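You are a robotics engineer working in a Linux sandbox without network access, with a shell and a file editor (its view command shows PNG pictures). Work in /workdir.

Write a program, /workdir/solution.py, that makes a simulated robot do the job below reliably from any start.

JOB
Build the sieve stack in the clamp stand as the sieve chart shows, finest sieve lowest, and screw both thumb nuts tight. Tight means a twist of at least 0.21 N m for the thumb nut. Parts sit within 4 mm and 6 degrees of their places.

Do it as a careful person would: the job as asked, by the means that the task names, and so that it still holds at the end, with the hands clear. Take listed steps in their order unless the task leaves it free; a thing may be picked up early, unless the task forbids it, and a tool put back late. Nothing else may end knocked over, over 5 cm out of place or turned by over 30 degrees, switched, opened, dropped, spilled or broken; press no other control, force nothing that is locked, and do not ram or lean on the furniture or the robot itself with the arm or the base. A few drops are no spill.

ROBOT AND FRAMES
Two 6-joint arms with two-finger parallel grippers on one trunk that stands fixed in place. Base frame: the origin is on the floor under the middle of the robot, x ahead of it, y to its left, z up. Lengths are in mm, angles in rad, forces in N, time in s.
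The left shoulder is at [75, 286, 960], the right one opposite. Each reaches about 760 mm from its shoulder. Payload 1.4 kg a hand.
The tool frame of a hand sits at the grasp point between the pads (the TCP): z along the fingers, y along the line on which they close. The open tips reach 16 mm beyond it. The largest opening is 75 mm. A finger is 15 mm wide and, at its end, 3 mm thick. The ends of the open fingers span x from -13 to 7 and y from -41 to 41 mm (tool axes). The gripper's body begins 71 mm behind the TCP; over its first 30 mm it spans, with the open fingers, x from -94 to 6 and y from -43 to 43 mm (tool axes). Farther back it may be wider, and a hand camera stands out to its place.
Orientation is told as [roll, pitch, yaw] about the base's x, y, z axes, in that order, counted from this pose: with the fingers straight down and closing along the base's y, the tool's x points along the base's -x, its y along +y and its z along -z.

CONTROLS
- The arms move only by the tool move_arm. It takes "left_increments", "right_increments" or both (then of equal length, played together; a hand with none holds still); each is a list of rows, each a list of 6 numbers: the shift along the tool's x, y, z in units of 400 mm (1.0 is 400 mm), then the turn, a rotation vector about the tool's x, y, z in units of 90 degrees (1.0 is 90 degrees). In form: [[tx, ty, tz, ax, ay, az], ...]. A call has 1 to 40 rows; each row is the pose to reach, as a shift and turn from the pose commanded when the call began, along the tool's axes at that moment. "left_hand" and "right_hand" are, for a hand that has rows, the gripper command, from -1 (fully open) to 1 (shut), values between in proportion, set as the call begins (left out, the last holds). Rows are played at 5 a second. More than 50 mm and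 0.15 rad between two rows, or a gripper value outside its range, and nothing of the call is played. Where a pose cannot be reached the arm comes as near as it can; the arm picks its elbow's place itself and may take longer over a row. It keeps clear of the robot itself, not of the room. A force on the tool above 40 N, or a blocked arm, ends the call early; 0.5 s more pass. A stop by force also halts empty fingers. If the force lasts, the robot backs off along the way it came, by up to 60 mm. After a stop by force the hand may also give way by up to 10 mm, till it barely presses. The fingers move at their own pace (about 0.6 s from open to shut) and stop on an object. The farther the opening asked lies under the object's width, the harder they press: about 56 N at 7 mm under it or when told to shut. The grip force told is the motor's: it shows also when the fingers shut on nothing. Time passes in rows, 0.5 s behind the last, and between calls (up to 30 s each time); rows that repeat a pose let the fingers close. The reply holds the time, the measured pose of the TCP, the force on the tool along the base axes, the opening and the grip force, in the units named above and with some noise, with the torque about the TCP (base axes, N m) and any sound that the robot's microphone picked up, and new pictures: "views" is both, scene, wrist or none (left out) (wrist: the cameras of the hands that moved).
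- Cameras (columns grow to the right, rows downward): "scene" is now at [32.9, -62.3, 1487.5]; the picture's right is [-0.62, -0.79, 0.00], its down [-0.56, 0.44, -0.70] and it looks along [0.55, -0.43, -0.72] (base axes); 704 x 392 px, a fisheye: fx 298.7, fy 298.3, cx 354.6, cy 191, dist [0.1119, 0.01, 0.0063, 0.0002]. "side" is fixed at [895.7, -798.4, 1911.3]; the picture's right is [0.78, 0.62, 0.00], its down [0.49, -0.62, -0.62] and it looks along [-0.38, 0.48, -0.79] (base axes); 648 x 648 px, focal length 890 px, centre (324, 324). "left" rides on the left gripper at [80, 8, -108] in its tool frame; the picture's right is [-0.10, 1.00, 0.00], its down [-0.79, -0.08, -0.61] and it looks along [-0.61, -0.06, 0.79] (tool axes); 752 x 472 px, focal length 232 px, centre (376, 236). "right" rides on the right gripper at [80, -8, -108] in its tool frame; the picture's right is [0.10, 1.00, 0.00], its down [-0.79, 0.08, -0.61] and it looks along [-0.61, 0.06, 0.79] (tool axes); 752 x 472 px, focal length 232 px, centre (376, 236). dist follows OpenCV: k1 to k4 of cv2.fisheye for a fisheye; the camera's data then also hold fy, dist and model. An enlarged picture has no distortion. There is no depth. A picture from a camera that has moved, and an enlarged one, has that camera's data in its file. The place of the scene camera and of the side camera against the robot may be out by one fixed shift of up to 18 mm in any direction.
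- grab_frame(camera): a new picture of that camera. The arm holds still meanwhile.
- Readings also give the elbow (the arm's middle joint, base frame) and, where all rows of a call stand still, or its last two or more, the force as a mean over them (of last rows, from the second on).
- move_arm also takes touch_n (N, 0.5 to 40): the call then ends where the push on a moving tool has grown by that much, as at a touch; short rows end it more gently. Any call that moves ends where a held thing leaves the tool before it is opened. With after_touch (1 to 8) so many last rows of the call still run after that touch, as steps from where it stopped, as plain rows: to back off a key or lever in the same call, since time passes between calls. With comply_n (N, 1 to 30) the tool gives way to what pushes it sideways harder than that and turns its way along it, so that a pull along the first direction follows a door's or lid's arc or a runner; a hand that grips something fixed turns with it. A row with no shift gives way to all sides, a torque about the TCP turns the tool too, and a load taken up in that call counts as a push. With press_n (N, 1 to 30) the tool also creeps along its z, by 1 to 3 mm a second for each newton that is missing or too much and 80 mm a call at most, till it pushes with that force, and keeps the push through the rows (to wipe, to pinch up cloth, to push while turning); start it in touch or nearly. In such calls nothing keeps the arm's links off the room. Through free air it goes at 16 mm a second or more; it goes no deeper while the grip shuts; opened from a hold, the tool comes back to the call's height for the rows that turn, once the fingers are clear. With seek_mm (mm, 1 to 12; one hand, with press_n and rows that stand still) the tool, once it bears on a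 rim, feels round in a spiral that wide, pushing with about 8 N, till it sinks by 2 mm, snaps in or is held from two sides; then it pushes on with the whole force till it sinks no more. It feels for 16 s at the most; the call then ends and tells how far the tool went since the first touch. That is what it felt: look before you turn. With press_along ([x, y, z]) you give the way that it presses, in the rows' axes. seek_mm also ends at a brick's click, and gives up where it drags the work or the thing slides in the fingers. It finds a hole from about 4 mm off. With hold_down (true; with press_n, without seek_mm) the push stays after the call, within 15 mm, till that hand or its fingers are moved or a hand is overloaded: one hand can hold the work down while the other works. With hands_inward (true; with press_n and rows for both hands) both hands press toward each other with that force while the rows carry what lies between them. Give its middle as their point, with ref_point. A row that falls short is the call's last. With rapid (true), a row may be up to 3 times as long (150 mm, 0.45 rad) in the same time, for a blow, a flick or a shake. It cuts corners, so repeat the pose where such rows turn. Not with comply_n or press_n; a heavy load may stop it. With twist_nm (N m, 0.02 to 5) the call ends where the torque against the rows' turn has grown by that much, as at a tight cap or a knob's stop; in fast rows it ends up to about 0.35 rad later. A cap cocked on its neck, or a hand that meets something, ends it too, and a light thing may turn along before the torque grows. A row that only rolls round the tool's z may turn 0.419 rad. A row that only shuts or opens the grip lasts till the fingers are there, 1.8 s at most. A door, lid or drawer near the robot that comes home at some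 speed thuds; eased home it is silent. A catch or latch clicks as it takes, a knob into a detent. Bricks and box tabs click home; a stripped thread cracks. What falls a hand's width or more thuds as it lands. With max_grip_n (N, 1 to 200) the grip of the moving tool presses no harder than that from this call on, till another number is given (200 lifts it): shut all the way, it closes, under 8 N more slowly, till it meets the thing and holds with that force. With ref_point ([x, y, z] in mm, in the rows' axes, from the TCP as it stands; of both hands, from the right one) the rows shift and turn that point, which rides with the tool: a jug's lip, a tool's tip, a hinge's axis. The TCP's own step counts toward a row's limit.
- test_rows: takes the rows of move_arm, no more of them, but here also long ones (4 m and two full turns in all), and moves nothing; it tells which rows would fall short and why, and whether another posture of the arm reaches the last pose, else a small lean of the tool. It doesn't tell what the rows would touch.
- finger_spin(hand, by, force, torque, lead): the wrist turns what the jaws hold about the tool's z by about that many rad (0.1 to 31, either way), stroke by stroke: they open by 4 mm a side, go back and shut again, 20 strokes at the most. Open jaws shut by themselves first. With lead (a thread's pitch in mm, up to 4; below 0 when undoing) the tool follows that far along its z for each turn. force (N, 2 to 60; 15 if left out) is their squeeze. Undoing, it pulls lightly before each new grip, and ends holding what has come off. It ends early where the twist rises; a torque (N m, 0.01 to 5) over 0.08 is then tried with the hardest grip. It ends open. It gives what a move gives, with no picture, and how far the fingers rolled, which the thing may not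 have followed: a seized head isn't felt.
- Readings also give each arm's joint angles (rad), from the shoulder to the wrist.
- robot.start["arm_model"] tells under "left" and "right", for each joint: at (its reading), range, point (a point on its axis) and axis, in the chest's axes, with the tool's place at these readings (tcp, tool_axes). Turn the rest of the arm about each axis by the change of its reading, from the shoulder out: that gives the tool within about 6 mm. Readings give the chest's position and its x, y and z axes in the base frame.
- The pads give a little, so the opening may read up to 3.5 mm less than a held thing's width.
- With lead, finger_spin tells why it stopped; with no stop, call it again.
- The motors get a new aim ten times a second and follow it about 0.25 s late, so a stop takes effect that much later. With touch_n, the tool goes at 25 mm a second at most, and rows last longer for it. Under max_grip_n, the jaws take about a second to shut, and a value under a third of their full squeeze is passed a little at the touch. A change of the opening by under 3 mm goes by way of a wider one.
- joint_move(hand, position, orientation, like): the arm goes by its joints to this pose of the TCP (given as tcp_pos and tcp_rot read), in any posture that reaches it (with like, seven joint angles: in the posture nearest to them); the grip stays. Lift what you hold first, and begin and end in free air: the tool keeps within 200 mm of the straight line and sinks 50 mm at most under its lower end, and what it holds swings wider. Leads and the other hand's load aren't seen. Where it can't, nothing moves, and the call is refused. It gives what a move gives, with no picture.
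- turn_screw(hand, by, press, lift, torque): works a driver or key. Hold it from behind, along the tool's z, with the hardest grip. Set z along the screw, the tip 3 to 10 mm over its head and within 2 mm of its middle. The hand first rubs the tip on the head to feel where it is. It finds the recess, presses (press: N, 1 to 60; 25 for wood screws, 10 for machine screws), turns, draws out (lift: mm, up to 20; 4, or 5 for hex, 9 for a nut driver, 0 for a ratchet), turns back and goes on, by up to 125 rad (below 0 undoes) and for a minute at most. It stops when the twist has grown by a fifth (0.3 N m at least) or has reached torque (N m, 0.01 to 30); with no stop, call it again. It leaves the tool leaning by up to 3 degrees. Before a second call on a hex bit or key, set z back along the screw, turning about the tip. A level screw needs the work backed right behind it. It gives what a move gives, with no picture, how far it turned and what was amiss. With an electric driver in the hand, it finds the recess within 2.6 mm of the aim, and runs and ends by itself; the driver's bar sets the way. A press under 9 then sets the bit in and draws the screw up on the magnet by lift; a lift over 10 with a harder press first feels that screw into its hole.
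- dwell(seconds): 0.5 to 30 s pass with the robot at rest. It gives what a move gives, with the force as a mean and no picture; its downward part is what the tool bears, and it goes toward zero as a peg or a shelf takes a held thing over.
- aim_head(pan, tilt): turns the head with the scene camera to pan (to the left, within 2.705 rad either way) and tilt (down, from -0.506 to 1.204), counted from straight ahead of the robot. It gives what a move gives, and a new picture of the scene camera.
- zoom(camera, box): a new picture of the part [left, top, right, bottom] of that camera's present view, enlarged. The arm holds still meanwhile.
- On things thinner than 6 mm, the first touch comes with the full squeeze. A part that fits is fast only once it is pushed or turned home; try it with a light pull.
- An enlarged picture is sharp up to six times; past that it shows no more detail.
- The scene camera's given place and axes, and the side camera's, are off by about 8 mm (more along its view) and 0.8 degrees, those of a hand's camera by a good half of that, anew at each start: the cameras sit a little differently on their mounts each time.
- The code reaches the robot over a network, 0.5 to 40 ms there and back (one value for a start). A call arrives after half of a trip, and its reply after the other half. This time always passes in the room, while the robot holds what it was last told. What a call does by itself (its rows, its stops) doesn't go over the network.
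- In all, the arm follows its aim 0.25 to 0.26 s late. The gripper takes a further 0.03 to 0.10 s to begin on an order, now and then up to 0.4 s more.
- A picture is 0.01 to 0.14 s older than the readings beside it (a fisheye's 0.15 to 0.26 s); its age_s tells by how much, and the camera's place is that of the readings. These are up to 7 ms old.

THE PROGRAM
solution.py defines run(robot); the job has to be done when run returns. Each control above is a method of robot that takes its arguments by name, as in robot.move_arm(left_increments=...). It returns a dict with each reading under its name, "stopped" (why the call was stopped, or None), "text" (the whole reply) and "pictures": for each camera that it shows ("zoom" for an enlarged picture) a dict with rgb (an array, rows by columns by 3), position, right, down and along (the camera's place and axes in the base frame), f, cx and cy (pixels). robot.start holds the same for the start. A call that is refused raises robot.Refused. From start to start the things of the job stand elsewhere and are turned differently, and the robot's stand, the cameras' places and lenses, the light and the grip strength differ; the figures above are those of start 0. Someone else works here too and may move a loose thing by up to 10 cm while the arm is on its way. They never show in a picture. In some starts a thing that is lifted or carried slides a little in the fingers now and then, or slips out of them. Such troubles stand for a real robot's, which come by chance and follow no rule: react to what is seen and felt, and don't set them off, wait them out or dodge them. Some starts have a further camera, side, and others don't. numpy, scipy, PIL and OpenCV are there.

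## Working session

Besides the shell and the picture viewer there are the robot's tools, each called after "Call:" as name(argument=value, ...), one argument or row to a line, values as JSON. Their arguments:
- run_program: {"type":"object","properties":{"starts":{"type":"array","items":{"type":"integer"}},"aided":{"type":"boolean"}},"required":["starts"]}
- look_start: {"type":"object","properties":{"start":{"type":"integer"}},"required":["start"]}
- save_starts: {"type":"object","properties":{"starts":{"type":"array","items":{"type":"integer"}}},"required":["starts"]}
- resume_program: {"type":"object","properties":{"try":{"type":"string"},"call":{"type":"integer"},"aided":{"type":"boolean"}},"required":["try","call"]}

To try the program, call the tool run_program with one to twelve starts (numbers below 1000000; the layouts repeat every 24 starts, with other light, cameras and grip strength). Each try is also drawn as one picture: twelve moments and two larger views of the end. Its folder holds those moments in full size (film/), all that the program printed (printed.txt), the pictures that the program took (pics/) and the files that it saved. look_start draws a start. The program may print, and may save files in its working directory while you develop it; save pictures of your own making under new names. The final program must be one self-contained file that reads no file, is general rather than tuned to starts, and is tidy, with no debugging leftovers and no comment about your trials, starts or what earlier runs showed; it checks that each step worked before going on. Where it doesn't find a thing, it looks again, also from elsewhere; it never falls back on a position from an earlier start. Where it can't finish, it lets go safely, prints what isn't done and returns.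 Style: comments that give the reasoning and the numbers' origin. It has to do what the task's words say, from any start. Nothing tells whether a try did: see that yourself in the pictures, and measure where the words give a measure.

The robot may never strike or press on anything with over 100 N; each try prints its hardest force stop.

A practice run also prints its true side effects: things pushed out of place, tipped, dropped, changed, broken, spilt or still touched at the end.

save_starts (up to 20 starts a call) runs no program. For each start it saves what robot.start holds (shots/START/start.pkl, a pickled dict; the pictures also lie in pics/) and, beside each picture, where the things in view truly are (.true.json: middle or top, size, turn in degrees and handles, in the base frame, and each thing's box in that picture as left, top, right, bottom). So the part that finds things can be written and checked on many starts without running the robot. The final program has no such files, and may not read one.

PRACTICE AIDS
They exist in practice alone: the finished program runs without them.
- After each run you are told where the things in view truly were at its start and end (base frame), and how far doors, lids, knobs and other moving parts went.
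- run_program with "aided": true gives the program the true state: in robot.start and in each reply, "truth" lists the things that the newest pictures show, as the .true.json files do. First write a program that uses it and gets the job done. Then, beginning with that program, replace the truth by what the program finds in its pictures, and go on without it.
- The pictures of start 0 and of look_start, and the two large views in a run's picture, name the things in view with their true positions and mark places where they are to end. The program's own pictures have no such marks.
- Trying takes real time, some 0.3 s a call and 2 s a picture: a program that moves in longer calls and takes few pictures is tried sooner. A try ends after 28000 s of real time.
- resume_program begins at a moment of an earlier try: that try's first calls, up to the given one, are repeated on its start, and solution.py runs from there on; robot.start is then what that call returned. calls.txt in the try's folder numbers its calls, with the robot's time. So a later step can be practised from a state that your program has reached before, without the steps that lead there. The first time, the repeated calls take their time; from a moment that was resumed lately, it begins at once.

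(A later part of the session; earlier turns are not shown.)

```bash
cd /workdir; ls -R runs/004_start0; head -c 5000 runs/004_start0/printed.txt; cat runs/004_start0/calls.txt
cat > /workdir/mont.py <<'E'
import sys
from PIL import Image, ImageDraw
out=sys.argv[1]; nc=int(sys.argv[2]); sc=float(sys.argv[3]); fs=sys.argv[4:]
ims=[Image.open(f).convert('RGB') for f in fs]
ims=[i.resize((int(i.width*sc),int(i.height*sc)),Image.LANCZOS) for i in ims]
w=max(i.width for i in ims);h=max(i.height for i in ims)
nr=(len(ims)+nc-1)//nc
W=Image.new('RGB',(w*nc,h*nr))
d=ImageDraw.Draw(W)
for k,i in enumerate(ims):
    W.paste(i,(w*(k%nc),h*(k//nc))); d.text((w*(k%nc)+3,h*(k//nc)+3),'/'.join(fs[k].split('/')[-3::2]),fill=(0,255,0))
W.save(out)
E
python3 mont.py /tmp/m1.png 3 1 $(ls runs/004_start0/pics/*zoom*.png | head -6); python3 mont.py /tmp/m2.png 3 1 $(ls runs/004_start0/pics/*zoom*.png | tail -n +7)
```

```text
runs/004_start0:
calls.txt
film
film.png
pics
printed.txt
solution.py

runs/004_start0/film:
00_0s.png
01_0s.png
02_0s.png
03_1s.png
04_1s.png
05_1s.png
06_1s.png
07_1s.png
08_1s.png
09_2s.png
10_2s.png
11_2s.png

runs/004_start0/pics:
000_left.json
000_left.png
000_right.json
000_right.png
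000_scene.json
000_scene.png
000_side.json
000_side.png
001_scene.json
001_scene.png
002_zoom.json
002_zoom.png
003_zoom.json
003_zoom.png
004_zoom.json
004_zoom.png
005_zoom.json
005_zoom.png
006_zoom.json
006_zoom.png
007_zoom.json
007_zoom.png
008_zoom.json
008_zoom.png
009_zoom.json
009_zoom.png
010_zoom.json
010_zoom.png
011_zoom.json
011_zoom.png
012_zoom.json
012_zoom.png
013_zoom.json
013_zoom.png
014_zoom.json
014_zoom.png
t: 1.3
left_tcp_pos: [265.0, 71.8, 1010.3]
left_tcp_rot: [0.002, -0.009, -0.01]
left_force: [0.6, 0.1, 0.6]
left_wrist_torque: [0.04, -0.03, -0.01]
left_finger_gap: 75.1
left_grasp_force: 0.1
left_joint angles: [0.747, 0.257, 0.0, 1.414, 1.466, 1.578, 0.737]
left_elbow: [124.3, 242.3, 1215.7]
right_tcp_pos: [221.7, -505.1, 1009.2]
right_tcp_rot: [-0.009, 0.003, -0.009]
right_force: [-0.4, -0.6, 0.1]
right_wrist_torque: [-0.01, -0.03, -0.01]
right_finger_gap: 75.1
right_grasp_force: 0.0
right_joint angles: [-0.78, 0.072, 0.0, 1.635, 1.431, 1.58, -0.771]
right_elbow: [85.2, -326.9, 1225.7]
chest position: [0.0, 0.1, 960.0]
chest axes: [[1.0, 0.0, 0.0], [0.0, 1.0, 0.0], [0.0, 0.0, 1.0]]
head pan, tilt: [-0.25, 0.949]
6.87 times; it has an f, cx and cy of its own {'position': array([  40.5,  -22.1, 1473.2]), 'right': array([-0.2475, -0.9689,  0.    ]), 'down': array([-0.7882,  0.2013, -0.5816]), 'along': array([ 0.5635, -0.144 , -0.8135]), 'f': 2051.7, 'cx': 241.9, 'cy': 717.1, 'age_s': 0.25, 'rgb': (704, 704, 3)}
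8.79 times; it has an f, cx and cy of its own {'position': array([  40.5,  -22.1, 1473.2]), 'right': array([-0.2475, -0.9689,  0.    ]), 'down': array([-0.7882,  0.2013, -0.5816]), 'along': array([ 0.5635, -0.1439, -0.8135]), 'f': 2626.2, 'cx': 212.8, 'cy': 820.0, 'age_s': 0.247, 'rgb': (704, 704, 3)}
5.84 times; it has an f, cx and cy of its own {'position': array([  40.5,  -22.1, 1473.2]), 'right': array([-0.2475, -0.9689,  0.    ]), 'down': array([-0.7882,  0.2013, -0.5816]), 'along': array([ 0.5635, -0.1439, -0.8135]), 'f': 1743.1, 'cx': 389.3, 'cy': 561.7, 'age_s': 0.243, 'rgb': (704, 704, 3)}
5.80 times; it has an f, cx and cy of its own {'position': array([  40.5,  -22.1, 1473.2]), 'right': array([-0.2475, -0.9689,  0.    ]), 'down': array([-0.7882,  0.2013, -0.5816]), 'along': array([ 0.5635, -0.1439, -0.8135]), 'f': 1733.5, 'cx': 648.9, 'cy': 230.6, 'age_s': 0.24, 'rgb': (704, 704, 3)}
5.74 times; it has an f, cx and cy of its own {'position': array([  40.5,  -22.1, 1473.2]), 'right': array([-0.2475, -0.9689,  0.    ]), 'down': array([-0.7882,  0.2013, -0.5816]), 'along': array([ 0.5635, -0.1439, -0.8135]), 'f': 1714.6, 'cx': -42.3, 'cy': 376.0, 'age_s': 0.236, 'rgb': (704, 704, 3)}
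2.01 times; it has an f, cx and cy of its own {'position': array([  40.5,  -22.1, 1473.2]), 'right': array([-0.2474, -0.9689,  0.    ]), 'down': array([-0.7882,  0.2013, -0.5816]), 'along': array([ 0.5635, -0.1439, -0.8135]), 'f': 599.4, 'cx': 320.9, 'cy': 335.7, 'age_s': 0.256, 'rgb': (704, 704, 3)}
3.24 times; it has an f, cx and cy of its own {'position': array([ 895.7, -798.4, 1911.3]), 'right': array([0.7817, 0.6236, 0.    ]), 'down': array([ 0.4907, -0.6151, -0.6172]), 'along': array([-0.3849,  0.4825, -0.7868]), 'f': 2884.2, 'cx': -22.7, 'cy': 165.2, 'age_s': 0.095, 'rgb': (648, 648, 3)}
6.00 times; it has an f, cx and cy of its own {'position': array([ 895.7, -798.4, 1911.3]), 'right': array([0.7817, 0.6236, 0.    ]), 'down': array([ 0.4907, -0.6151, -0.6172]), 'along': array([-0.3849,  0.4825, -0.7868]), 'f': 5341.1, 'cx': -360.0, 'cy': 294.0, 'age_s': 0.115, 'rgb': (648, 648, 3)}
6.00 times; it has an f, cx and cy of its own {'position': array([ 895.7, -798.4, 1911.3]), 'right': array([0.7817, 0.6236, 0.    ]), 'down': array([ 0.4907, -0.6151, -0.6172]), 'along': array([-0.3849,  0.4825, -0.7868]), 'f': 5341.1, 'cx': -282.0, 'cy': -198.0, 'age_s': 0.068, 'rgb': (648, 648, 3)}
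4.05 times; it has an f, cx and cy of its own {'position': array([ 895.7, -798.4, 1911.3]), 'right': array([0.7817, 0.6236, 0.    ]), 'down': array([ 0.4907, -0.6151, -0.6172]), 'along': array([-0.3849,  0.4825, -0.7868]), 'f': 3605.2, 'cx': -226.8, 'cy': -384.8, 'age_s': 0.088, 'rgb': (648, 648, 3)}
6.00 times; it has an f, cx and cy of its own {'position': array([ 895.7, -798.4, 1911.3]), 'right': array([0.7817, 0.6236, 0.    ]), 'down': array([ 0.4907, -0.6151, -0.6172]), 'along': array([-0.3849,  0.4825, -0.7868]), 'f': 5341.1, 'cx': 438.0, 'cy': -228.0, 'age_s': 0.108, 'rgb': (648, 648, 3)}
6.00 times; it has an f, cx and cy of its own {'position': array([ 895.7, -798.4, 1911.3]), 'right': array([0.7817, 0.6236, 0.    ]), 'down': array([ 0.4907, -0.6151, -0.6172]), 'along': array([-0.3849,  0.4825, -0.7868]), 'f': 5341.1, 'cx': 870.0, 'cy': -738.0, 'age_s': 0.071, 'rgb': (648, 648, 3)}
4.98 times; it has an f, cx and cy of its own {'position': array([ 895.7, -798.4, 1911.3]), 'right': array([0.7817, 0.6236, 0.    ]), 'down': array([ 0.4907, -0.6151, -0.6172]), 'along': array([-0.3849,  0.4825, -0.7868]), 'f': 4437.2, 'cx': -279.1, 'cy': 393.8, 'age_s': 0.091, 'rgb': (648, 648, 3)}
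1 1.3 s aim_head
2 1.4 s zoom
3 1.4 s zoom
4 1.4 s zoom
5 1.4 s zoom
6 1.5 s zoom
7 1.5 s zoom
8 1.5 s zoom
9 1.6 s zoom
10 1.6 s zoom
11 1.6 s zoom
12 1.6 s zoom
13 1.6 s zoom
14 1.7 s zoom
```

View /tmp/m1.png

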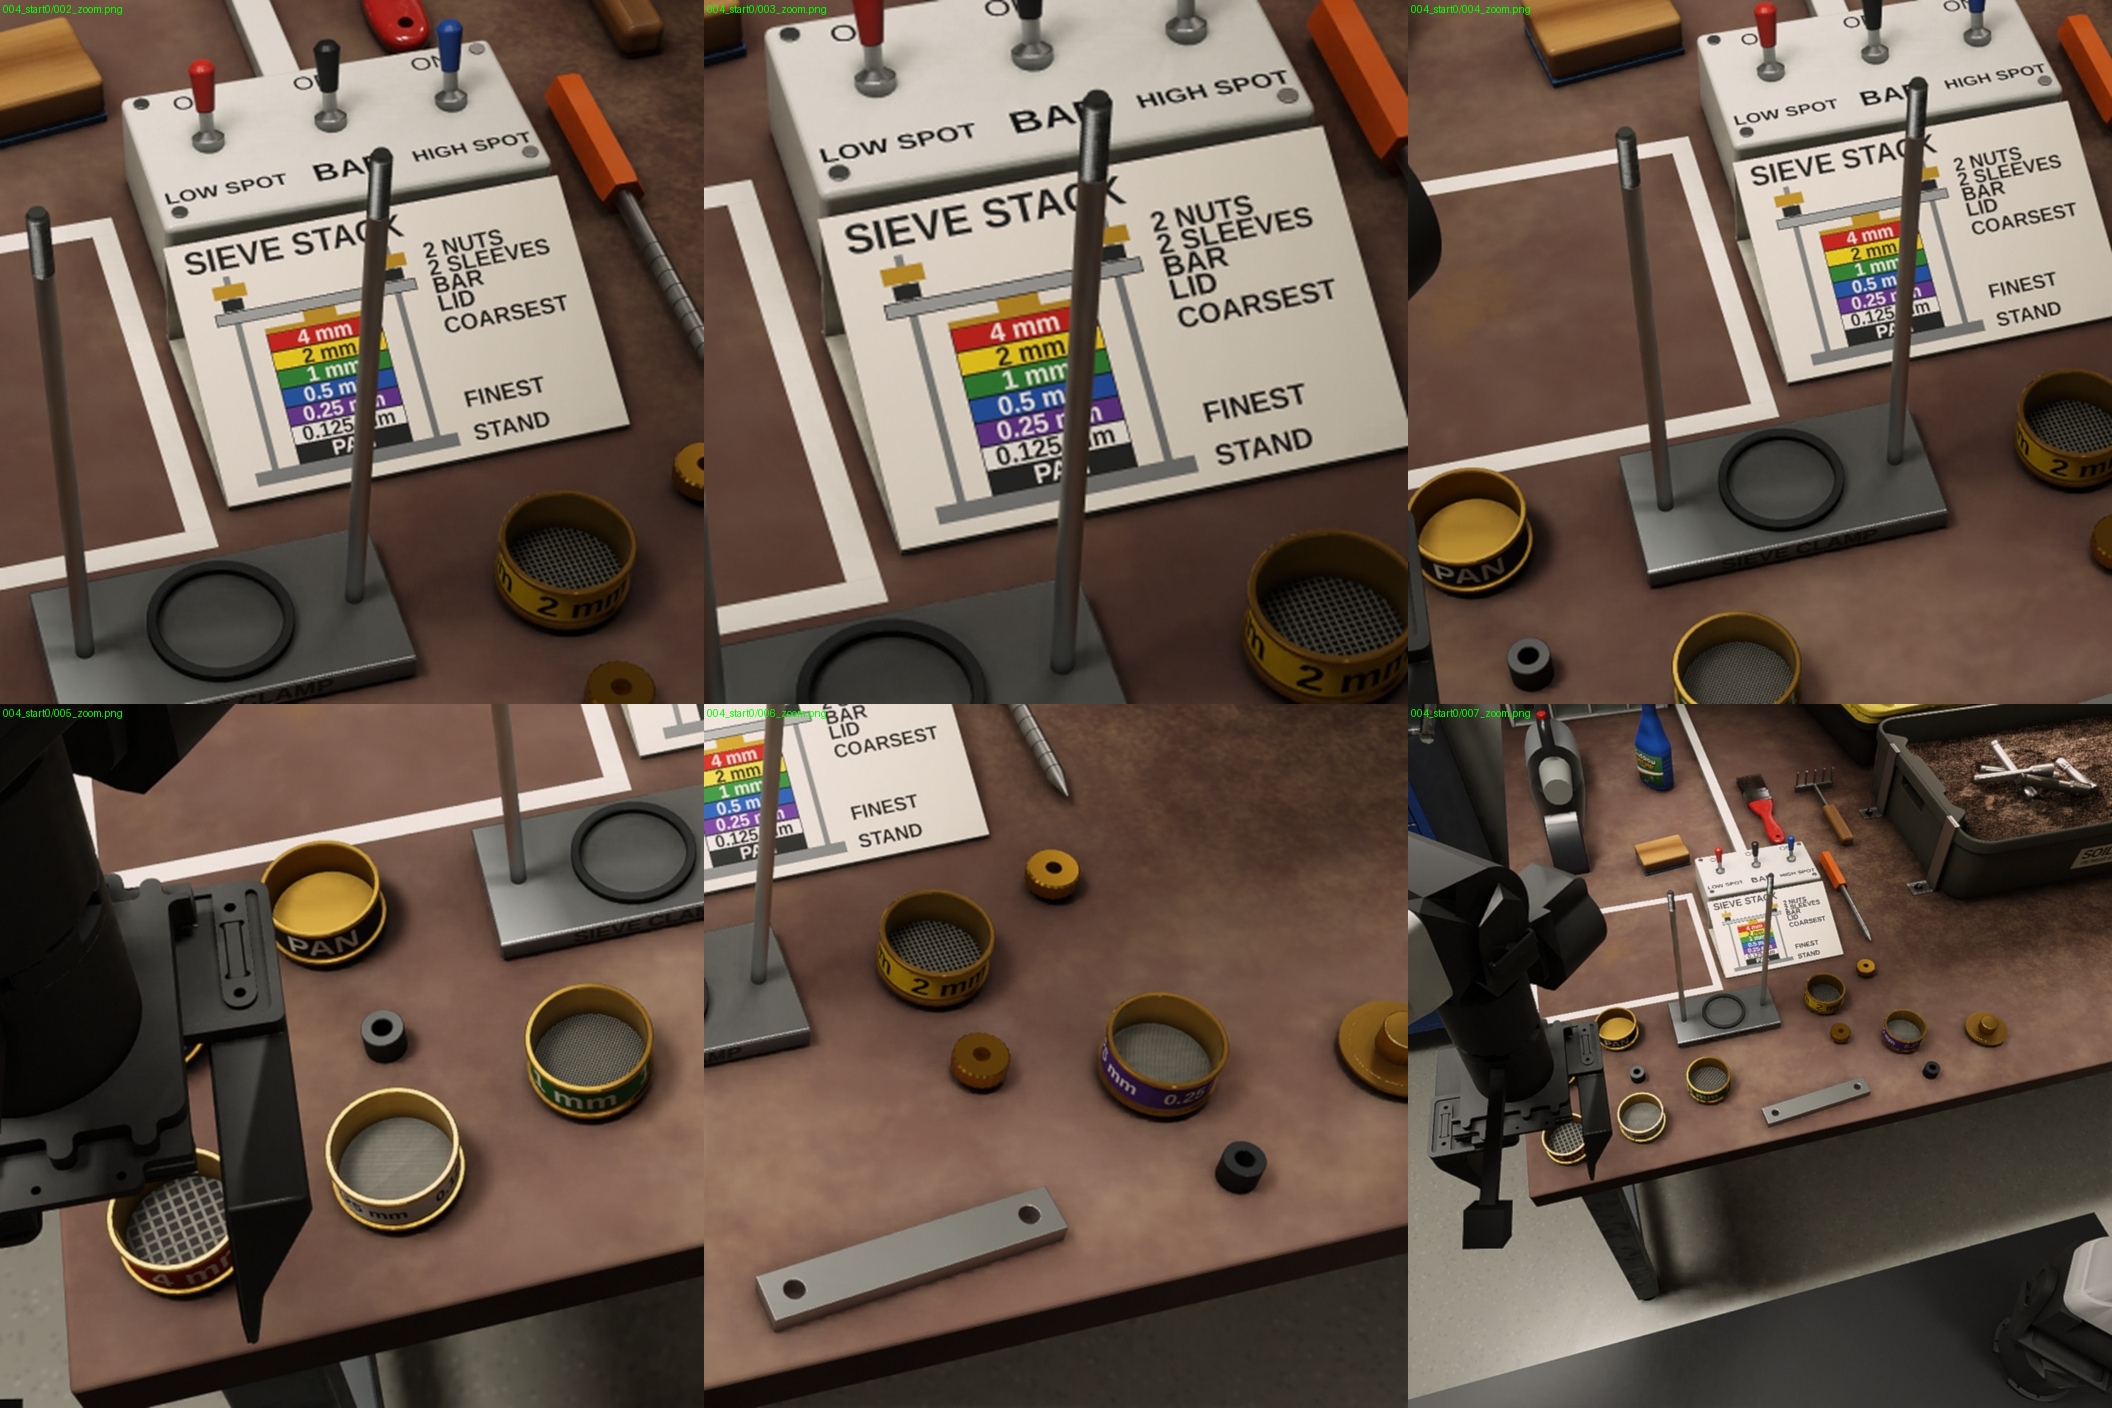

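View /tmp/m2.png

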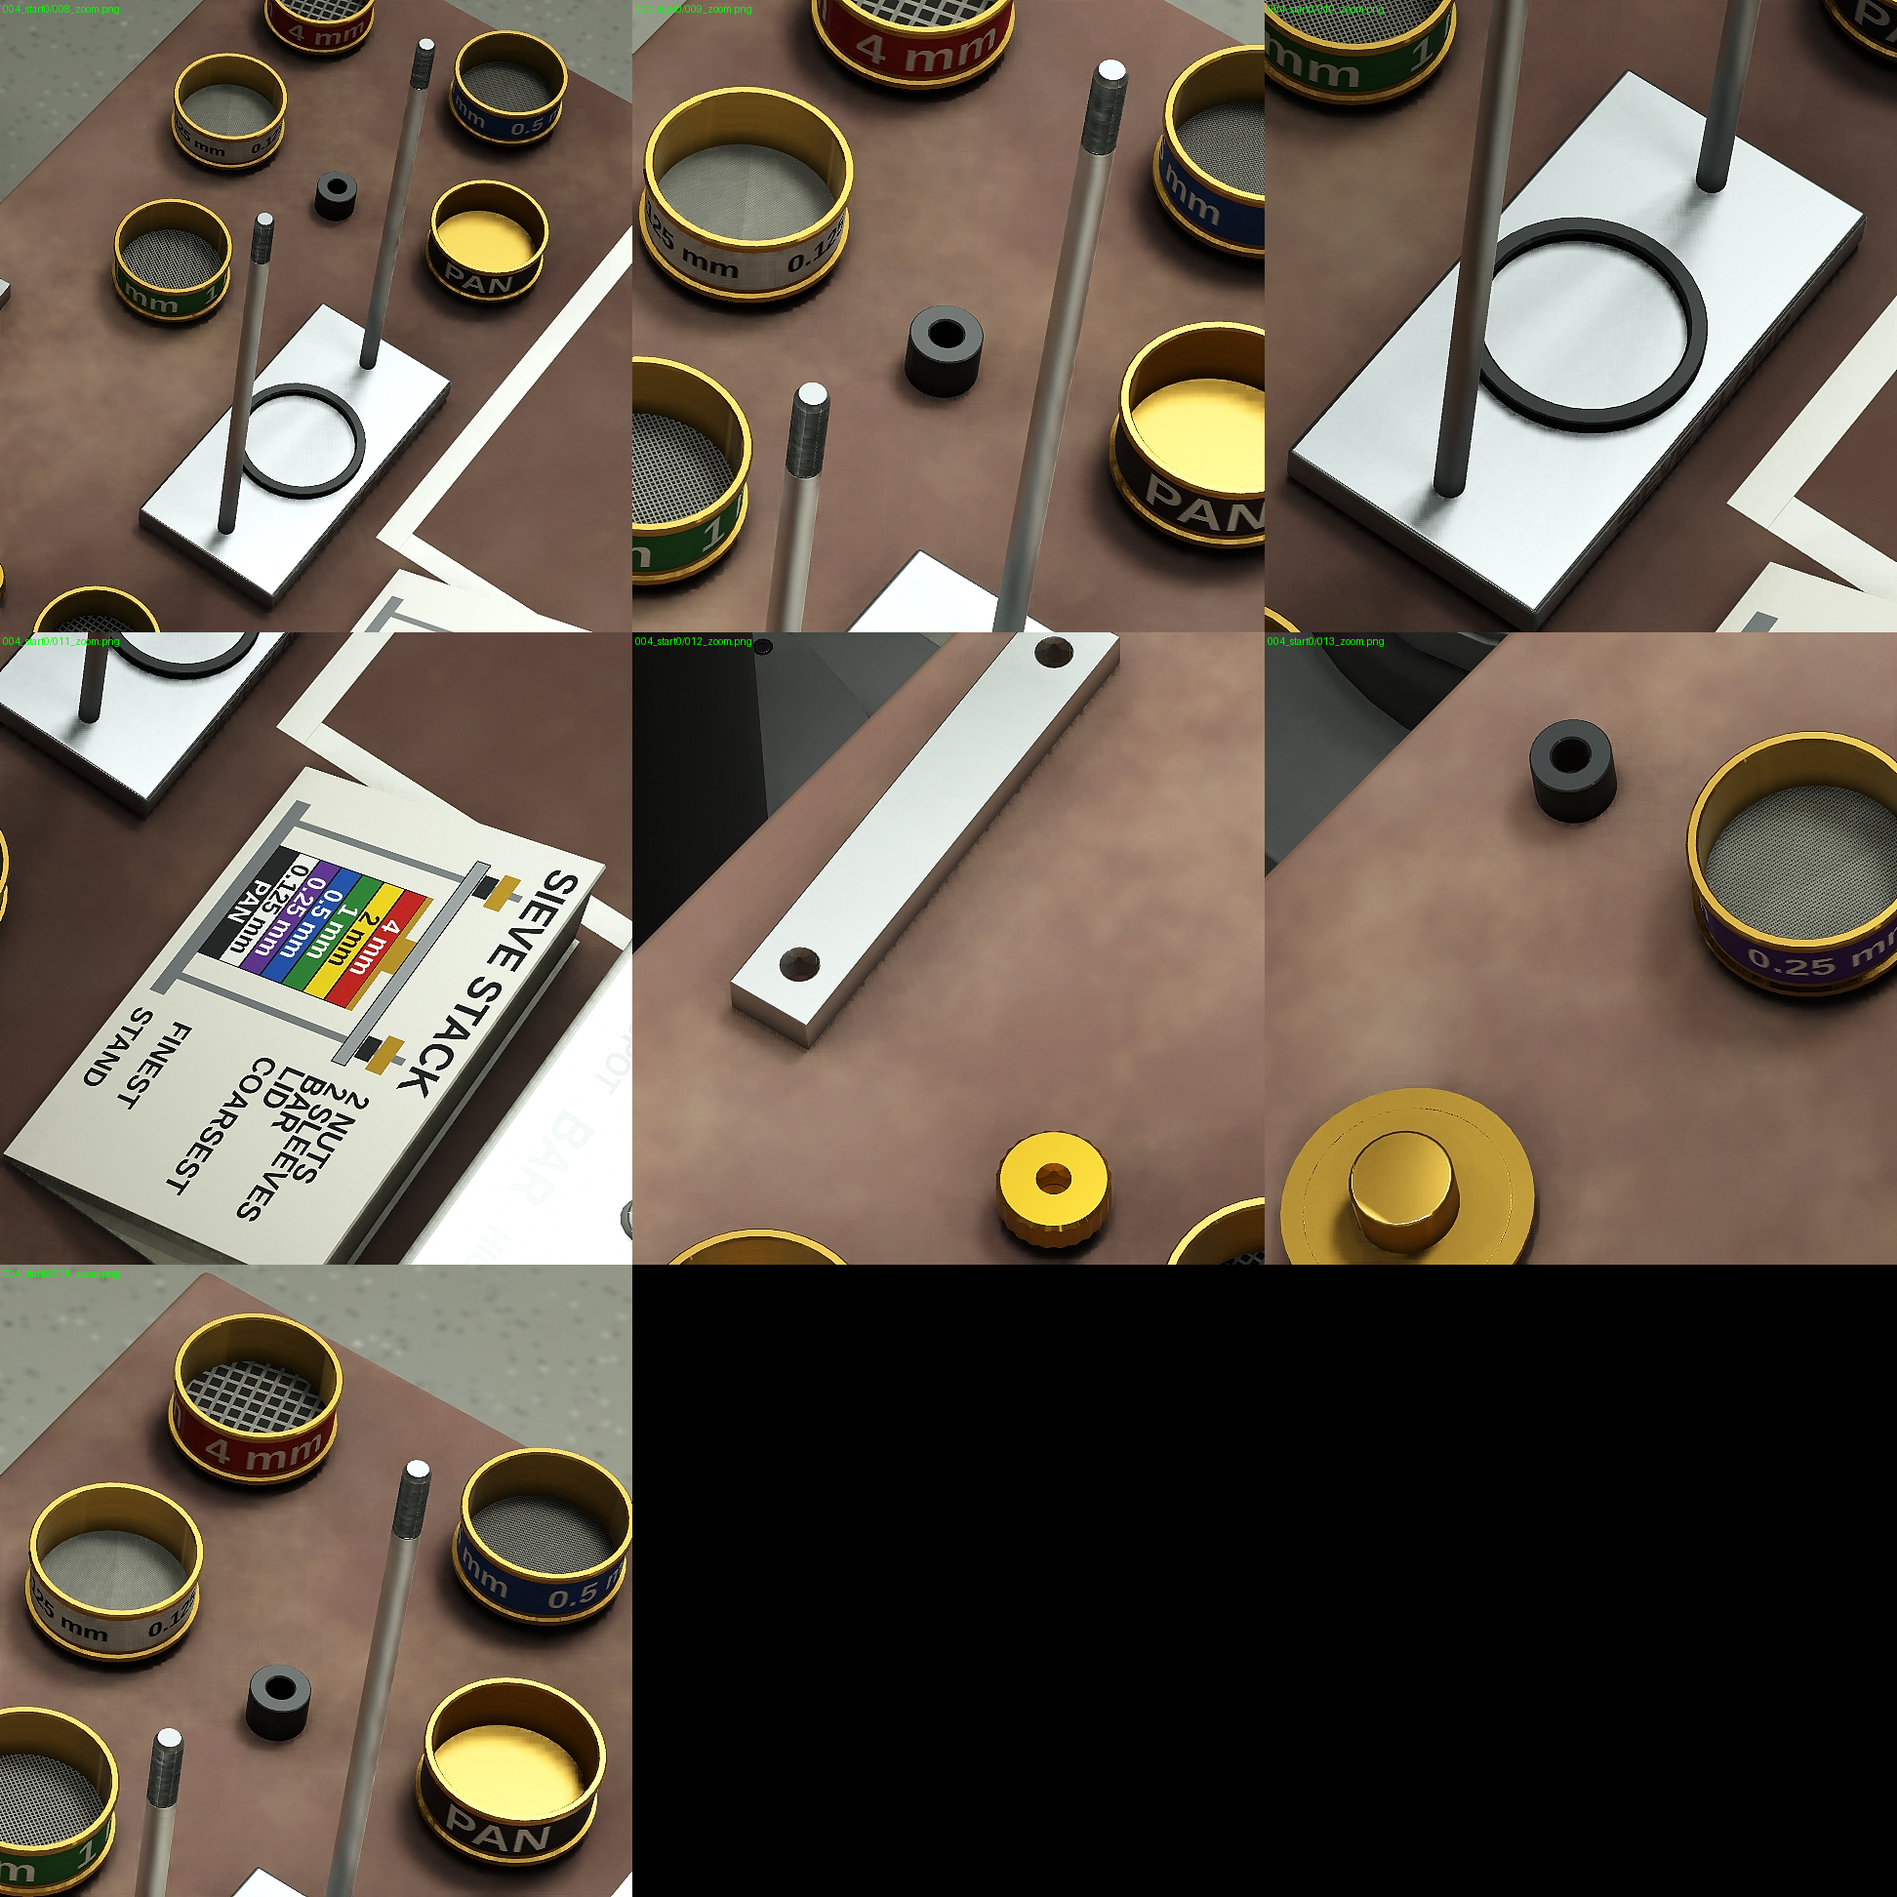

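```bash
mkdir -p /workdir/dev; cd /workdir; python3 -c "import torch" ; python3 -c "import sklearn"; python3 -c "import matplotlib; print('mpl')"; python3 -c "import numba"; which gcc; python3 --version
cat > /tmp/k.py <<'E'
import pickle,numpy as np
from scipy.spatial.transform import Rotation as Rot
np.set_printoptions(precision=3,suppress=True,linewidth=160)
def chain(m,q):
    R=np.eye(3);t=np.zeros(3);P=[];A=[]
    for i in range(7):
        a=np.array(m['axis'][i]);p=np.array(m['point'][i])
        P.append(R@p+t);A.append(R@a)
        if np.linalg.norm(a)>0:
            Ri=Rot.from_rotvec(a/np.linalg.norm(a)*(q[i]-m['at'][i])).as_matrix()
            t=t+R@(p-Ri@p);R=R@Ri
    return np.array(P),np.array(A),R@np.array(m['tcp'])+t,R@np.array(m['tool_axes']).T
for s in (0,1,6):
  d=pickle.load(open(f'shots/{s}/start.pkl','rb'))
  for h in('left','right'):
    m=d['arm_model'][h]
    P,A,t,R=chain(m,[0,0,0,np.pi/2,0,np.pi/2,0])
    print(s,h);print(np.c_[P,A]) if s==0 else None;print(t,R.ravel())
E
python3 /tmp/k.py
```

```text
Python 3.13.15
0 left
[[ 60.    300.    -40.9     0.      0.     -1.   ]
 [ 80.026 299.985   0.     -0.      1.      0.   ]
 [ 80.026 299.985   0.      0.      0.      0.   ]
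 [ 79.994 299.948 264.01   -0.      1.     -0.   ]
 [324.991 300.027 323.994  -0.      1.      0.   ]
 [398.92  300.003 363.48   -0.     -0.      1.   ]
 [434.293 299.992 324.009  -1.     -0.     -0.   ]]
[565.319 300.073 279.976] [ 0. -0.  1.  0.  1.  0. -1.  0.  0.]
0 right
[[  60.    -300.     -40.9      0.       0.       1.   ]
 [  79.941 -299.97     0.      -0.       1.       0.   ]
 [  79.941 -299.97     0.       0.       0.       0.   ]
 [  80.043 -300.007  263.986   -0.       1.      -0.   ]
 [ 325.    -299.924  323.954   -0.       1.      -0.   ]
 [ 398.952 -299.932  363.481   -0.      -0.      -1.   ]
 [ 434.301 -299.924  323.957    1.       0.      -0.   ]]
[ 565.326 -300.017  279.918] [-0.  0.  1.  0.  1.  0. -1.  0. -0.]
1 left
[565.336 300.005 279.95 ] [ 0. -0.  1.  0.  1.  0. -1.  0.  0.]
1 right
[ 565.373 -299.986  279.917] [-0. -0.  1. -0.  1. -0. -1.  0. -0.]
6 left
[565.306 300.045 280.071] [ 0.  0.  1.  0.  1.  0. -1.  0.  0.]
6 right
[ 565.362 -300.008  280.068] [ 0. -0.  1. -0.  1.  0. -1.  0.  0.]Traceback (most recent call last):
  File "<string>", line 1, in <module>
    import torch
ModuleNotFoundError: No module named 'torch'
Traceback (most recent call last):
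  File "<string>", line 1, in <module>
    import sklearn
ModuleNotFoundError: No module named 'sklearn'
Traceback (most recent call last):
  File "<string>", line 1, in <module>
    import matplotlib; print('mpl')
    ^^^^^^^^^^^^^^^^^
ModuleNotFoundError: No module named 'matplotlib'
Traceback (most recent call last):
  File "<string>", line 1, in <module>
    import numba
ModuleNotFoundError: No module named 'numba'
which: no gcc in (/usr/local/sbin:/usr/local/bin:/usr/sbin:/usr/bin:/sbin:/bin)
```

```bash
cd /workdir; cat > dev/kin.py <<'E'
import numpy as np
from scipy.spatial.transform import Rotation as Rot
np.set_printoptions(precision=2,suppress=True,linewidth=170)
D=np.pi/180
R0=np.diag([-1.,1,-1])
def rv(v): return Rot.from_rotvec(v).as_matrix()
def tov(R): return Rot.from_matrix(R).as_rotvec()
def axes(yaw,tilt): return rv([0,0,yaw])@rv([0,-tilt,0])@R0
def from_rpy(r): return Rot.from_euler('xyz',r).as_matrix()@R0
def to_rpy(R): return Rot.from_matrix(R@R0).as_euler('xyz')
BASE={'left':np.array([60.,300,960]),'right':np.array([60.,-300,960])}
L1,L2,BEND=264.,np.hypot(245,60),np.arctan2(60,245)
def ik(h,p,R):
    W=p-166.4*R[:,2]-44*R[:,0]-BASE[h]
    a1=np.arctan2(W[1],W[0]); e=np.array([np.cos(a1),np.sin(a1),0]); n=np.array([-e[1],e[0],0])
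    s=R[:,2]@n; a5=np.arcsin(np.clip(s,-1,1)); u=R[:,2]-s*n; u/=np.linalg.norm(u)+1e-12
    J=W-73.95*u; r=J@e-20; z=J[2]; d=np.hypot(r,z)
    c=np.clip((d*d-L1*L1-L2*L2)/(2*L1*L2),-1,1); b=np.arccos(c)
    a2=np.arctan2(r,z)-np.arctan2(L2*np.sin(b),L1+L2*np.cos(b)); a3=b+BEND
    a4=(np.arctan2(u@e,u[2])-a2-a3+np.pi)%(2*np.pi)-np.pi
    x0=np.cross(n,u); a6=np.arctan2(np.cross(x0,R[:,0])@R[:,2],x0@R[:,0])
    return np.array([a1,a2,a3,a4,a5,a6]),L1+L2-d
def ok(h,p,R):
    q,sl=ik(h,p,R)
    if abs(q[3])>1.5 or abs(q[4])>1.45 or abs(q[5])>2.0 or q[2]>3 or q[1]<-1.5 or q[1]>2: return None
    return sl
E
cat > /tmp/k.py <<'E'
import sys;sys.path.insert(0,'dev')
from kin import *
print(ik('left',np.array([265.1, 71.8, 1010.2]),from_rpy([0.002, -0.009, -0.01])))
for h,p in (('left',[615,10,1035]),('right',[565,-90,1035]),('left',[565,10,1035]),('left',[615,10,800])):
  print(h,p)
  ys=range(-180,180,15)
  print('    ',' '.join(f'{y:4d}' for y in ys))
  for t in range(-60,101,10):
    row=[ok(h,np.array(p,float),axes(y*D,t*D)) for y in ys]
    if any(r is not None and r>-30 for r in row): print(f'{t:4d}',' '.join('   .' if r is None or r<-30 else f'{r:4.0f}' for r in row))
E
python3 /tmp/k.py
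```

```text
(array([-0.75,  0.26,  1.41,  1.47,  0.01, -0.74]), np.float64(86.08775624203628))
left [615, 10, 1035]
     -180 -165 -150 -135 -120 -105  -90  -75  -60  -45  -30  -15    0   15   30   45   60   75   90  105  120  135  150  165
  50    .    .    .    .    .    .    .    .  -29  -12   -6   -9  -23    .    .    .    .    .    .    .    .    .    .    .
  60    .    .    .    .    .    .    .  -25    8   28   36   32   15  -13    .    .    .    .    .    .    .    .    .    .
  70    .    .    .    .    .    .    .    8   43   65   74   69   52   21  -26    .    .    .    .    .    .    .    .    .
  80    .    .    .    .    .    .  -12   41   75   97  106  102   84   53    9    .    .    .    .    .    .    .    .    .
  90    .    .    .    .    .    .   27   66   99  122  131  126  108   78   40    .    .    .    .    .    .    .    .    .
 100    .    .    .    .    .    .   23   75  112  136  146  141  121   88   43    .    .    .    .    .    .    .    .    .
right [565, -90, 1035]
     -180 -165 -150 -135 -120 -105  -90  -75  -60  -45  -30  -15    0   15   30   45   60   75   90  105  120  135  150  165
 -60    .    .    .    .    .    .    3    .    .    .    .    .    .    .    .    .    .    .    .    .    .    2    .    .
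  30    .    .    .    .    .    .    .    .    .    .    .    .  -29  -24  -24  -29    .    .    .    .    .    .    .    .
  40    .    .    .    .    .    .    .    .    .    .    .   -6   10   18   18   10   -6    .    .    .    .    .    .    .
  50    .    .    .    .    .    .    .    .    .    .   -3   29   50   60   60   50   29   -2    .    .    .    .    .    .
  60    .    .    .    .    .    .    .    .    .    .   26   65   89  102  102   90   65   27    .    .    .    .    .    .
  70    .    .    .    .    .    .    .    .    .   -8   59  101  128  141  141  128  101   59   -7    .    .    .    .    .
  80    .    .    .    .    .    .    .    .    .   18   95  135  162  176  176  162  136   95   20    .    .    .    .    .
  90    .    .    .    .    .    .    .    .    .    .  127  162  189  204  204  190  163  127    .    .    .    .    .    .
 100    .    .    .    .    .    .    .    .    .    .  135  176  206  221  221  206  177  135    .    .    .    .    .    .
left [565, 10, 1035]
     -180 -165 -150 -135 -120 -105  -90  -75  -60  -45  -30  -15    0   15   30   45   60   75   90  105  120  135  150  165
 -50    .    .  -11    .    .    .    .    .    .    .    .    .    .    .    .    .    .    .  -12    .    .    .    .    .
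  40    .    .    .    .    .    .    .    .  -27  -15  -11  -15  -26    .    .    .    .    .    .    .    .    .    .    .
  50    .    .    .    .    .    .    .  -15   11   27   32   27   11  -14    .    .    .    .    .    .    .    .    .    .
  60    .    .    .    .    .    .  -27   18   49   67   74   68   50   19  -26    .    .    .    .    .    .    .    .    .
  70    .    .    .    .    .    .    0   52   86  106  113  106   86   53    1    .    .    .    .    .    .    .    .    .
  80    .    .    .    .    .    .   36   86  119  139  147  140  119   87   37    .    .    .    .    .    .    .    .    .
  90    .    .    .    .    .    .   74  113  144  165  173  166  145  113   75    .    .    .    .    .    .    .    .    .
 100    .    .    .    .    .    .   74  124  158  181  189  181  159  124   75    .    .    .    .    .    .    .    .    .
left [615, 10, 800]
     -180 -165 -150 -135 -120 -105  -90  -75  -60  -45  -30  -15    0   15   30   45   60   75   90  105  120  135  150  165
 -60    .    .    .    .    .    .    .    .    .    .    .    .    .    .    .    .    .    .   -8    .    .    .    .    .
 -50    .    .    .    .    .    .    .    .    .    .    .    .    .    .    .    .    .    .  -15    .    .    .    .    .
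 -40    .    .    .    .    .    .    .    .    .    .    .    .    .    .    .    .    .    .  -23    .    .    .    .    .
  30    .    .    .    .    .    .    .    .  -26  -16  -13  -15  -22    .    .    .    .    .    .    .    .    .    .    .
  40    .    .    .    .    .    .    .  -13    9   22   28   25   14   -5    .    .    .    .    .    .    .    .    .    .
  50    .    .    .    .    .    .  -26   13   41   58   65   61   47   23  -13    .    .    .    .    .    .    .    .    .
  60    .    .    .    .    .    .  -11   36   68   88   96   92   76   48    6    .    .    .    .    .    .    .    .    .
  70    .    .    .    .    .    .    5   56   89  110  119  115   97   68   24    .    .    .    .    .    .    .    .    .
  80    .    .    .    .    .    .   23   68  101  122  132  127  109   80   40    .    .    .    .    .    .    .    .    .
  90    .    .    .    .    .    .   28   67  100  123  132  127  108   78   41    .    .    .    .    .    .    .    .    .
 100    .    .    .    .    .    .  -11   48   86    .    .    .   95   62   12    .    .    .    .    .    .    .    .    .
```

```bash
cd /workdir; cat > dev/xbase.py <<'E'
import pickle, time
def proj(p,X):
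    d=np.array(X,float)-p['position']
    x,y,z=d@p['right'],d@p['down'],d@p['along']
    if p.get('model')=='fisheye':
        rr=np.hypot(x,y); th=np.arctan2(rr,z); k=p['dist']
        td=th*(1+k[0]*th**2+k[1]*th**4+k[2]*th**6+k[3]*th**8)
        return p['cx']+p['f']*td*x/rr,p['cy']+p['fy']*td*y/rr
    return p['cx']+p['f']*x/z,p['cy']+p['f']*y/z
class X:
    def __init__(s,robot):
        s.r=robot; s.last=robot.start; s.log=[]; s.n=0
        s.cmd={h:s.pose(h) for h in BASE}
        s.truth=robot.start.get('truth')
    def pose(s,h): return np.array(s.last[h+'_tcp_pos'],float),from_rpy(s.last[h+'_tcp_rot'])
    def call(s,name,**k):
        t=time.time()
        r=getattr(s.r,name)(**k); s.n+=1
        if 'left_tcp_pos' in r: s.last=r
        s.log.append((name,k,{a:(b if a!='pictures' else {c:{x:y for x,y in p.items() if x!='rgb'} for c,p in b.items()}) for a,b in r.items()},time.time()-t))
        return r
    def save(s): pickle.dump(s.log,open('log.pkl','wb'))
    def show(s,h,tag=''):
        p,R=s.pose(h); c,C=s.cmd[h]; r=s.last
        print(s.n,tag,f"t{r['t']}",'p',p,'e',p-c,'er',tov(R@C.T)/D,'F',r[h+'_force'],'T',r[h+'_wrist_torque'],'g',r[h+'_finger_gap'],r[h+'_grasp_force'],r['stopped'] or '',r.get('sound',''))
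    def go(s,h,p=None,R=None,step=30,rstep=0.12,hold=0,gap=None,tag='',**k):
        c,C=s.cmd[h]
        p=c if p is None else np.array(p,float); R=C if R is None else R
        d=C.T@(p-c); w=tov(C.T@R)
        n=int(max(1,np.ceil(np.linalg.norm(d)/step),np.ceil(np.linalg.norm(w)/rstep)))
        rows=[list(np.r_[d/400,w/(np.pi/2)]*min(i,n)/n) for i in range(1,n+1+hold)]
        k[h+'_increments']=rows
        if gap is not None: k[h+'_hand']=1-2*gap/75
        r=s.call('move_arm',**k); s.cmd[h]=(p,R); s.show(h,tag)
        if r['stopped'] or 'press_n' in k or 'comply_n' in k: s.cmd[h]=s.pose(h)
        return r
    def settle(s,h,p,R,n=2,**k):
        for i in range(n):
            m,M=s.pose(h); c,C=s.cmd[h]
            s.go(h,c+np.array(p)-m,R@M.T@C,**k)
    def zoomhand(s,h,u,v,w):
        return s.call('zoom',camera=h,box=[int(u-w/2),int(v-w/2),int(u+w/2),int(v+w/2)])
    def zoomat(s,cam,pic,P,w):
        u,v=proj(pic,P); return s.zoomhand(cam,u,v,w)
def run(robot):
    x=X(robot)
    try: main(x)
    finally: x.save()
E
cat > dev/e1.py <<'E'
def main(x):
    print(x.truth[:2] if isinstance(x.truth,list) else x.truth.keys())
    sc=x.call('aim_head',pan=-0.1,tilt=0.9)['pictures']['scene']
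    sd=x.r.start['pictures']['side']
    h='left'
    x.go('right',[330,-330,1000],axes(0,0))
    x.zoomat('scene',sc,[350,-330,1080],200)
    x.go('right',[430,-330,1000],axes(0,90*D))
    x.zoomat('side',sd,[330,-330,1000],260)
    x.zoomat('scene',sc,[330,-330,1000],200)
    x.go(h,[350,-50,1000],axes(-70*D,50*D),views='wrist')
    x.zoomhand(h,376,236,376)
    x.go('right',[300,-500,1000],axes(0,30*D))
    P=np.array([571,13,792.])
    for yaw,tilt,dz in ((-30,30,90),(-30,45,70),(0,45,70),(-55,45,70),(-30,40,50)):
        x.go(h,P+[0,0,dz],axes(yaw*D,tilt*D),tag='far')
        x.settle(h,P+[0,0,dz],axes(yaw*D,tilt*D),3)
        x.call('grab_frame',camera=h)
    x.zoomhand(h,376,190,250)
    for ax in range(3):
        for sg in (1,-1):
            for i in range(8):
                d=np.zeros(3); d[ax]=1.5*sg
                x.go(h,x.cmd[h][0]+d,tag=f'{ax}{sg:+d}')
    x.call('dwell',seconds=2); x.show(h)
    print(x.last['text'])
    print([(l[0],round(l[3],2)) for l in x.log[:25]])
E
cat dev/kin.py dev/xbase.py dev/e1.py > solution.py
```

```text
(no output)
```

Call:
run_program(
  starts=[0],
  aided=true,
)

```text
start 0: the program ran to its end; ended at 69 s after 84 calls; force stops 0; side effects: none; picture: runs/005_start0/film.png
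truly, at the start (base frame, mm): sieve pan middle [571.0, 13.0, 790.0], turned -97.0 degrees; test sieve middle [424.0, 1.0, 790.0], turned -14.0 degrees; test sieve middle [468.0, -374.0, 790.0], turned -65.0 degrees; test sieve middle [527.0, 103.0, 790.0], turned -38.0 degrees; test sieve middle [457.0, -93.0, 790.0], turned -123.0 degrees; test sieve middle [560.0, -290.0, 790.0], turned -87.0 degrees; test sieve middle [417.0, 94.0, 790.0], turned -76.0 degrees; sieve lid middle [449.0, -494.0, 786.0], turned 25.0 degrees; clamp bar middle [396.0, -223.0, 781.0], turned -85.0 degrees; spacer sleeve middle [403.0, -387.0, 783.0], turned -10.0 degrees; spacer sleeve middle [494.0, -4.0, 783.0], turned -66.0 degrees; thumb nut middle [491.0, -290.0, 782.0], turned -104.0 degrees; thumb nut middle [598.0, -370.0, 782.0], turned -17.0 degrees; clamp stand middle [565.0, -140.0, 898.0], turned -90.0 degrees
truly, at the end (base frame, mm): sieve pan middle [571.0, 13.0, 790.0], turned -99.0 degrees; test sieve middle [424.0, 1.0, 790.0], turned -14.0 degrees; test sieve middle [468.0, -374.0, 790.0], turned -65.0 degrees; test sieve middle [527.0, 103.0, 790.0], turned -38.0 degrees; test sieve middle [457.0, -93.0, 790.0], turned -123.0 degrees; test sieve middle [560.0, -290.0, 790.0], turned -87.0 degrees; test sieve middle [417.0, 94.0, 790.0], turned -76.0 degrees; sieve lid middle [449.0, -494.0, 786.0], turned 25.0 degrees; clamp bar middle [396.0, -223.0, 781.0], turned -85.0 degrees; spacer sleeve middle [403.0, -387.0, 783.0], turned -10.0 degrees; spacer sleeve middle [494.0, -4.0, 783.0], turned -66.0 degrees; thumb nut middle [491.0, -290.0, 782.0], turned -104.0 degrees; thumb nut middle [598.0, -370.0, 782.0], turned -17.0 degrees; clamp stand middle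 [565.0, -140.0, 898.0], turned -90.0 degrees; sieve chart middle [695.0, -256.0, 803.0], turned -89.0 degrees; low spot switch middle [830.0, -199.0, 840.0], turned to 18.0 degrees (shut -18.0, open 18.0)
truly, parts that move: high spot switch turns from -18 (shut) to 18 (open) degrees: 18 at the start, 18 to 18 on the way, 18 at the end; low spot switch turns from -18 (shut) to 18 (open) degrees: 18 at the start, 18 to 18 on the way, 18 at the end
0.03, -0.02, -0.04] g 75.1 0.0  
76 2-1 t61.6 p [568.7  12.8 846.3] e [ 0.   0.  -2.9] er [ 0.1   0.11 -0.4 ] F [-0.3, 0.4, -1.7] T [-0.01, -0.02, 0.02] g 75.1 0.0  
77 2-1 t62.4 p [568.7  13.  846.1] e [ 0.   0.2 -1.6] er [ 0.1   0.11 -0.4 ] F [0.3, 0.1, -0.7] T [-0.01, -0.05, 0.0] g 75.1 0.1  
78 2-1 t63.1 p [568.7  13.1 845.8] e [ 0.   0.3 -0.4] er [ 0.1   0.11 -0.4 ] F [2.4, -1.2, 0.0] T [-0.02, 0.01, -0.03] g 75.1 0.1  
79 2-1 t63.8 p [568.2  13.2 844.8] e [-0.5  0.4  0.1] er [ 0.19  0.26 -0.34] F [1.1, -0.3, 0.4] T [0.02, 0.04, -0.01] g 75.1 0.1  
80 2-1 t64.5 p [566.6  13.7 842.6] e [-2.1  0.9 -0.6] er [ 0.33  0.51 -0.34] F [-0.7, 1.0, 0.6] T [0.06, 0.05, -0.01] g 75.1 0.1  
81 2-1 t65.2 p [567.3  13.2 842.5] e [-1.4  0.4  0.8] er [ 0.24  0.36 -0.34] F [1.1, -0.2, 1.0] T [0.05, 0.03, -0.03] g 75.1 0.0  
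82 2-1 t66.0 p [567.3  13.1 841.9] e [-1.4  0.3  1.7] er [ 0.22  0.24 -0.36] F [0.5, -0.4, 0.4] T [0.0, 0.04, -0.01] g 75.1 0.1  
83 2-1 t66.7 p [567.6  12.8 841.2] e [-1.1  0.   2.5] er [ 0.13  0.16 -0.34] F [0.5, 1.0, 0.7] T [0.01, 0.04, -0.04] g 75.1 0.0  
84  t69.2 p [567.5  12.7 840.9] e [-1.2 -0.1  2.2] er [ 0.13  0.16 -0.34] F [-1.0, 0.2, 1.1] T [0.03, 0.05, -0.03] g 75.1 0.1  
t: 69.2
left_tcp_pos: [567.5, 12.7, 840.9]
left_tcp_rot: [-0.002, -0.681, -0.532]
left_force: [-1.0, 0.2, 1.1]
left_mean force: [-0.15, 0.32, 1.21]
left_wrist_torque: [0.03, 0.05, -0.03]
left_finger_gap: 75.1
left_grasp_force: 0.1
left_joint angles: [0.513, 0.885, 0.0, 1.213, 0.363, 1.557, -0.016]
left_elbow: [256.6, 187.8, 1126.5]
right_tcp_pos: [300.9, -499.1, 1001.5]
right_tcp_rot: [0.003, -0.529, -0.003]
right_force: [-0.2, 0.9, 0.2]
right_mean force: [-0.21, 0.12, 0.0]
right_wrist_torque: [0.0, -0.03, -0.03]
right_finger_gap: 75.1
right_grasp_force: 0.0
right_joint angles: [-0.798, -0.079, 0.0, 1.84, 0.993, 1.199, -0.723]
right_elbow: [58.8, -299.3, 1225.0]
chest position: [0.0, 0.1, 960.0]
chest axes: [[1.0, 0.0, 0.0], [0.0, 1.0, 0.0], [0.0, 0.0, 1.0]]
head pan, tilt: [-0.098, 0.899]
[('aim_head', 1.46), ('move_arm', 0.79), ('zoom', 1.11), ('move_arm', 1.4), ('zoom', 0.92), ('zoom', 0.86), ('move_arm', 2.07), ('zoom', 0.51), ('move_arm', 0.93), ('move_arm', 1.33), ('move_arm', 0.35), ('move_arm', 0.33), ('move_arm', 0.33), ('grab_frame', 0.71), ('move_arm', 0.54), ('move_arm', 0.77), ('move_arm', 0.34), ('move_arm', 0.32), ('grab_frame', 0.59), ('move_arm', 0.68), ('move_arm', 0.34), ('move_arm', 0.3), ('move_arm', 0.74), ('grab_frame', 0.57), ('move_arm', 0.91)]
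```

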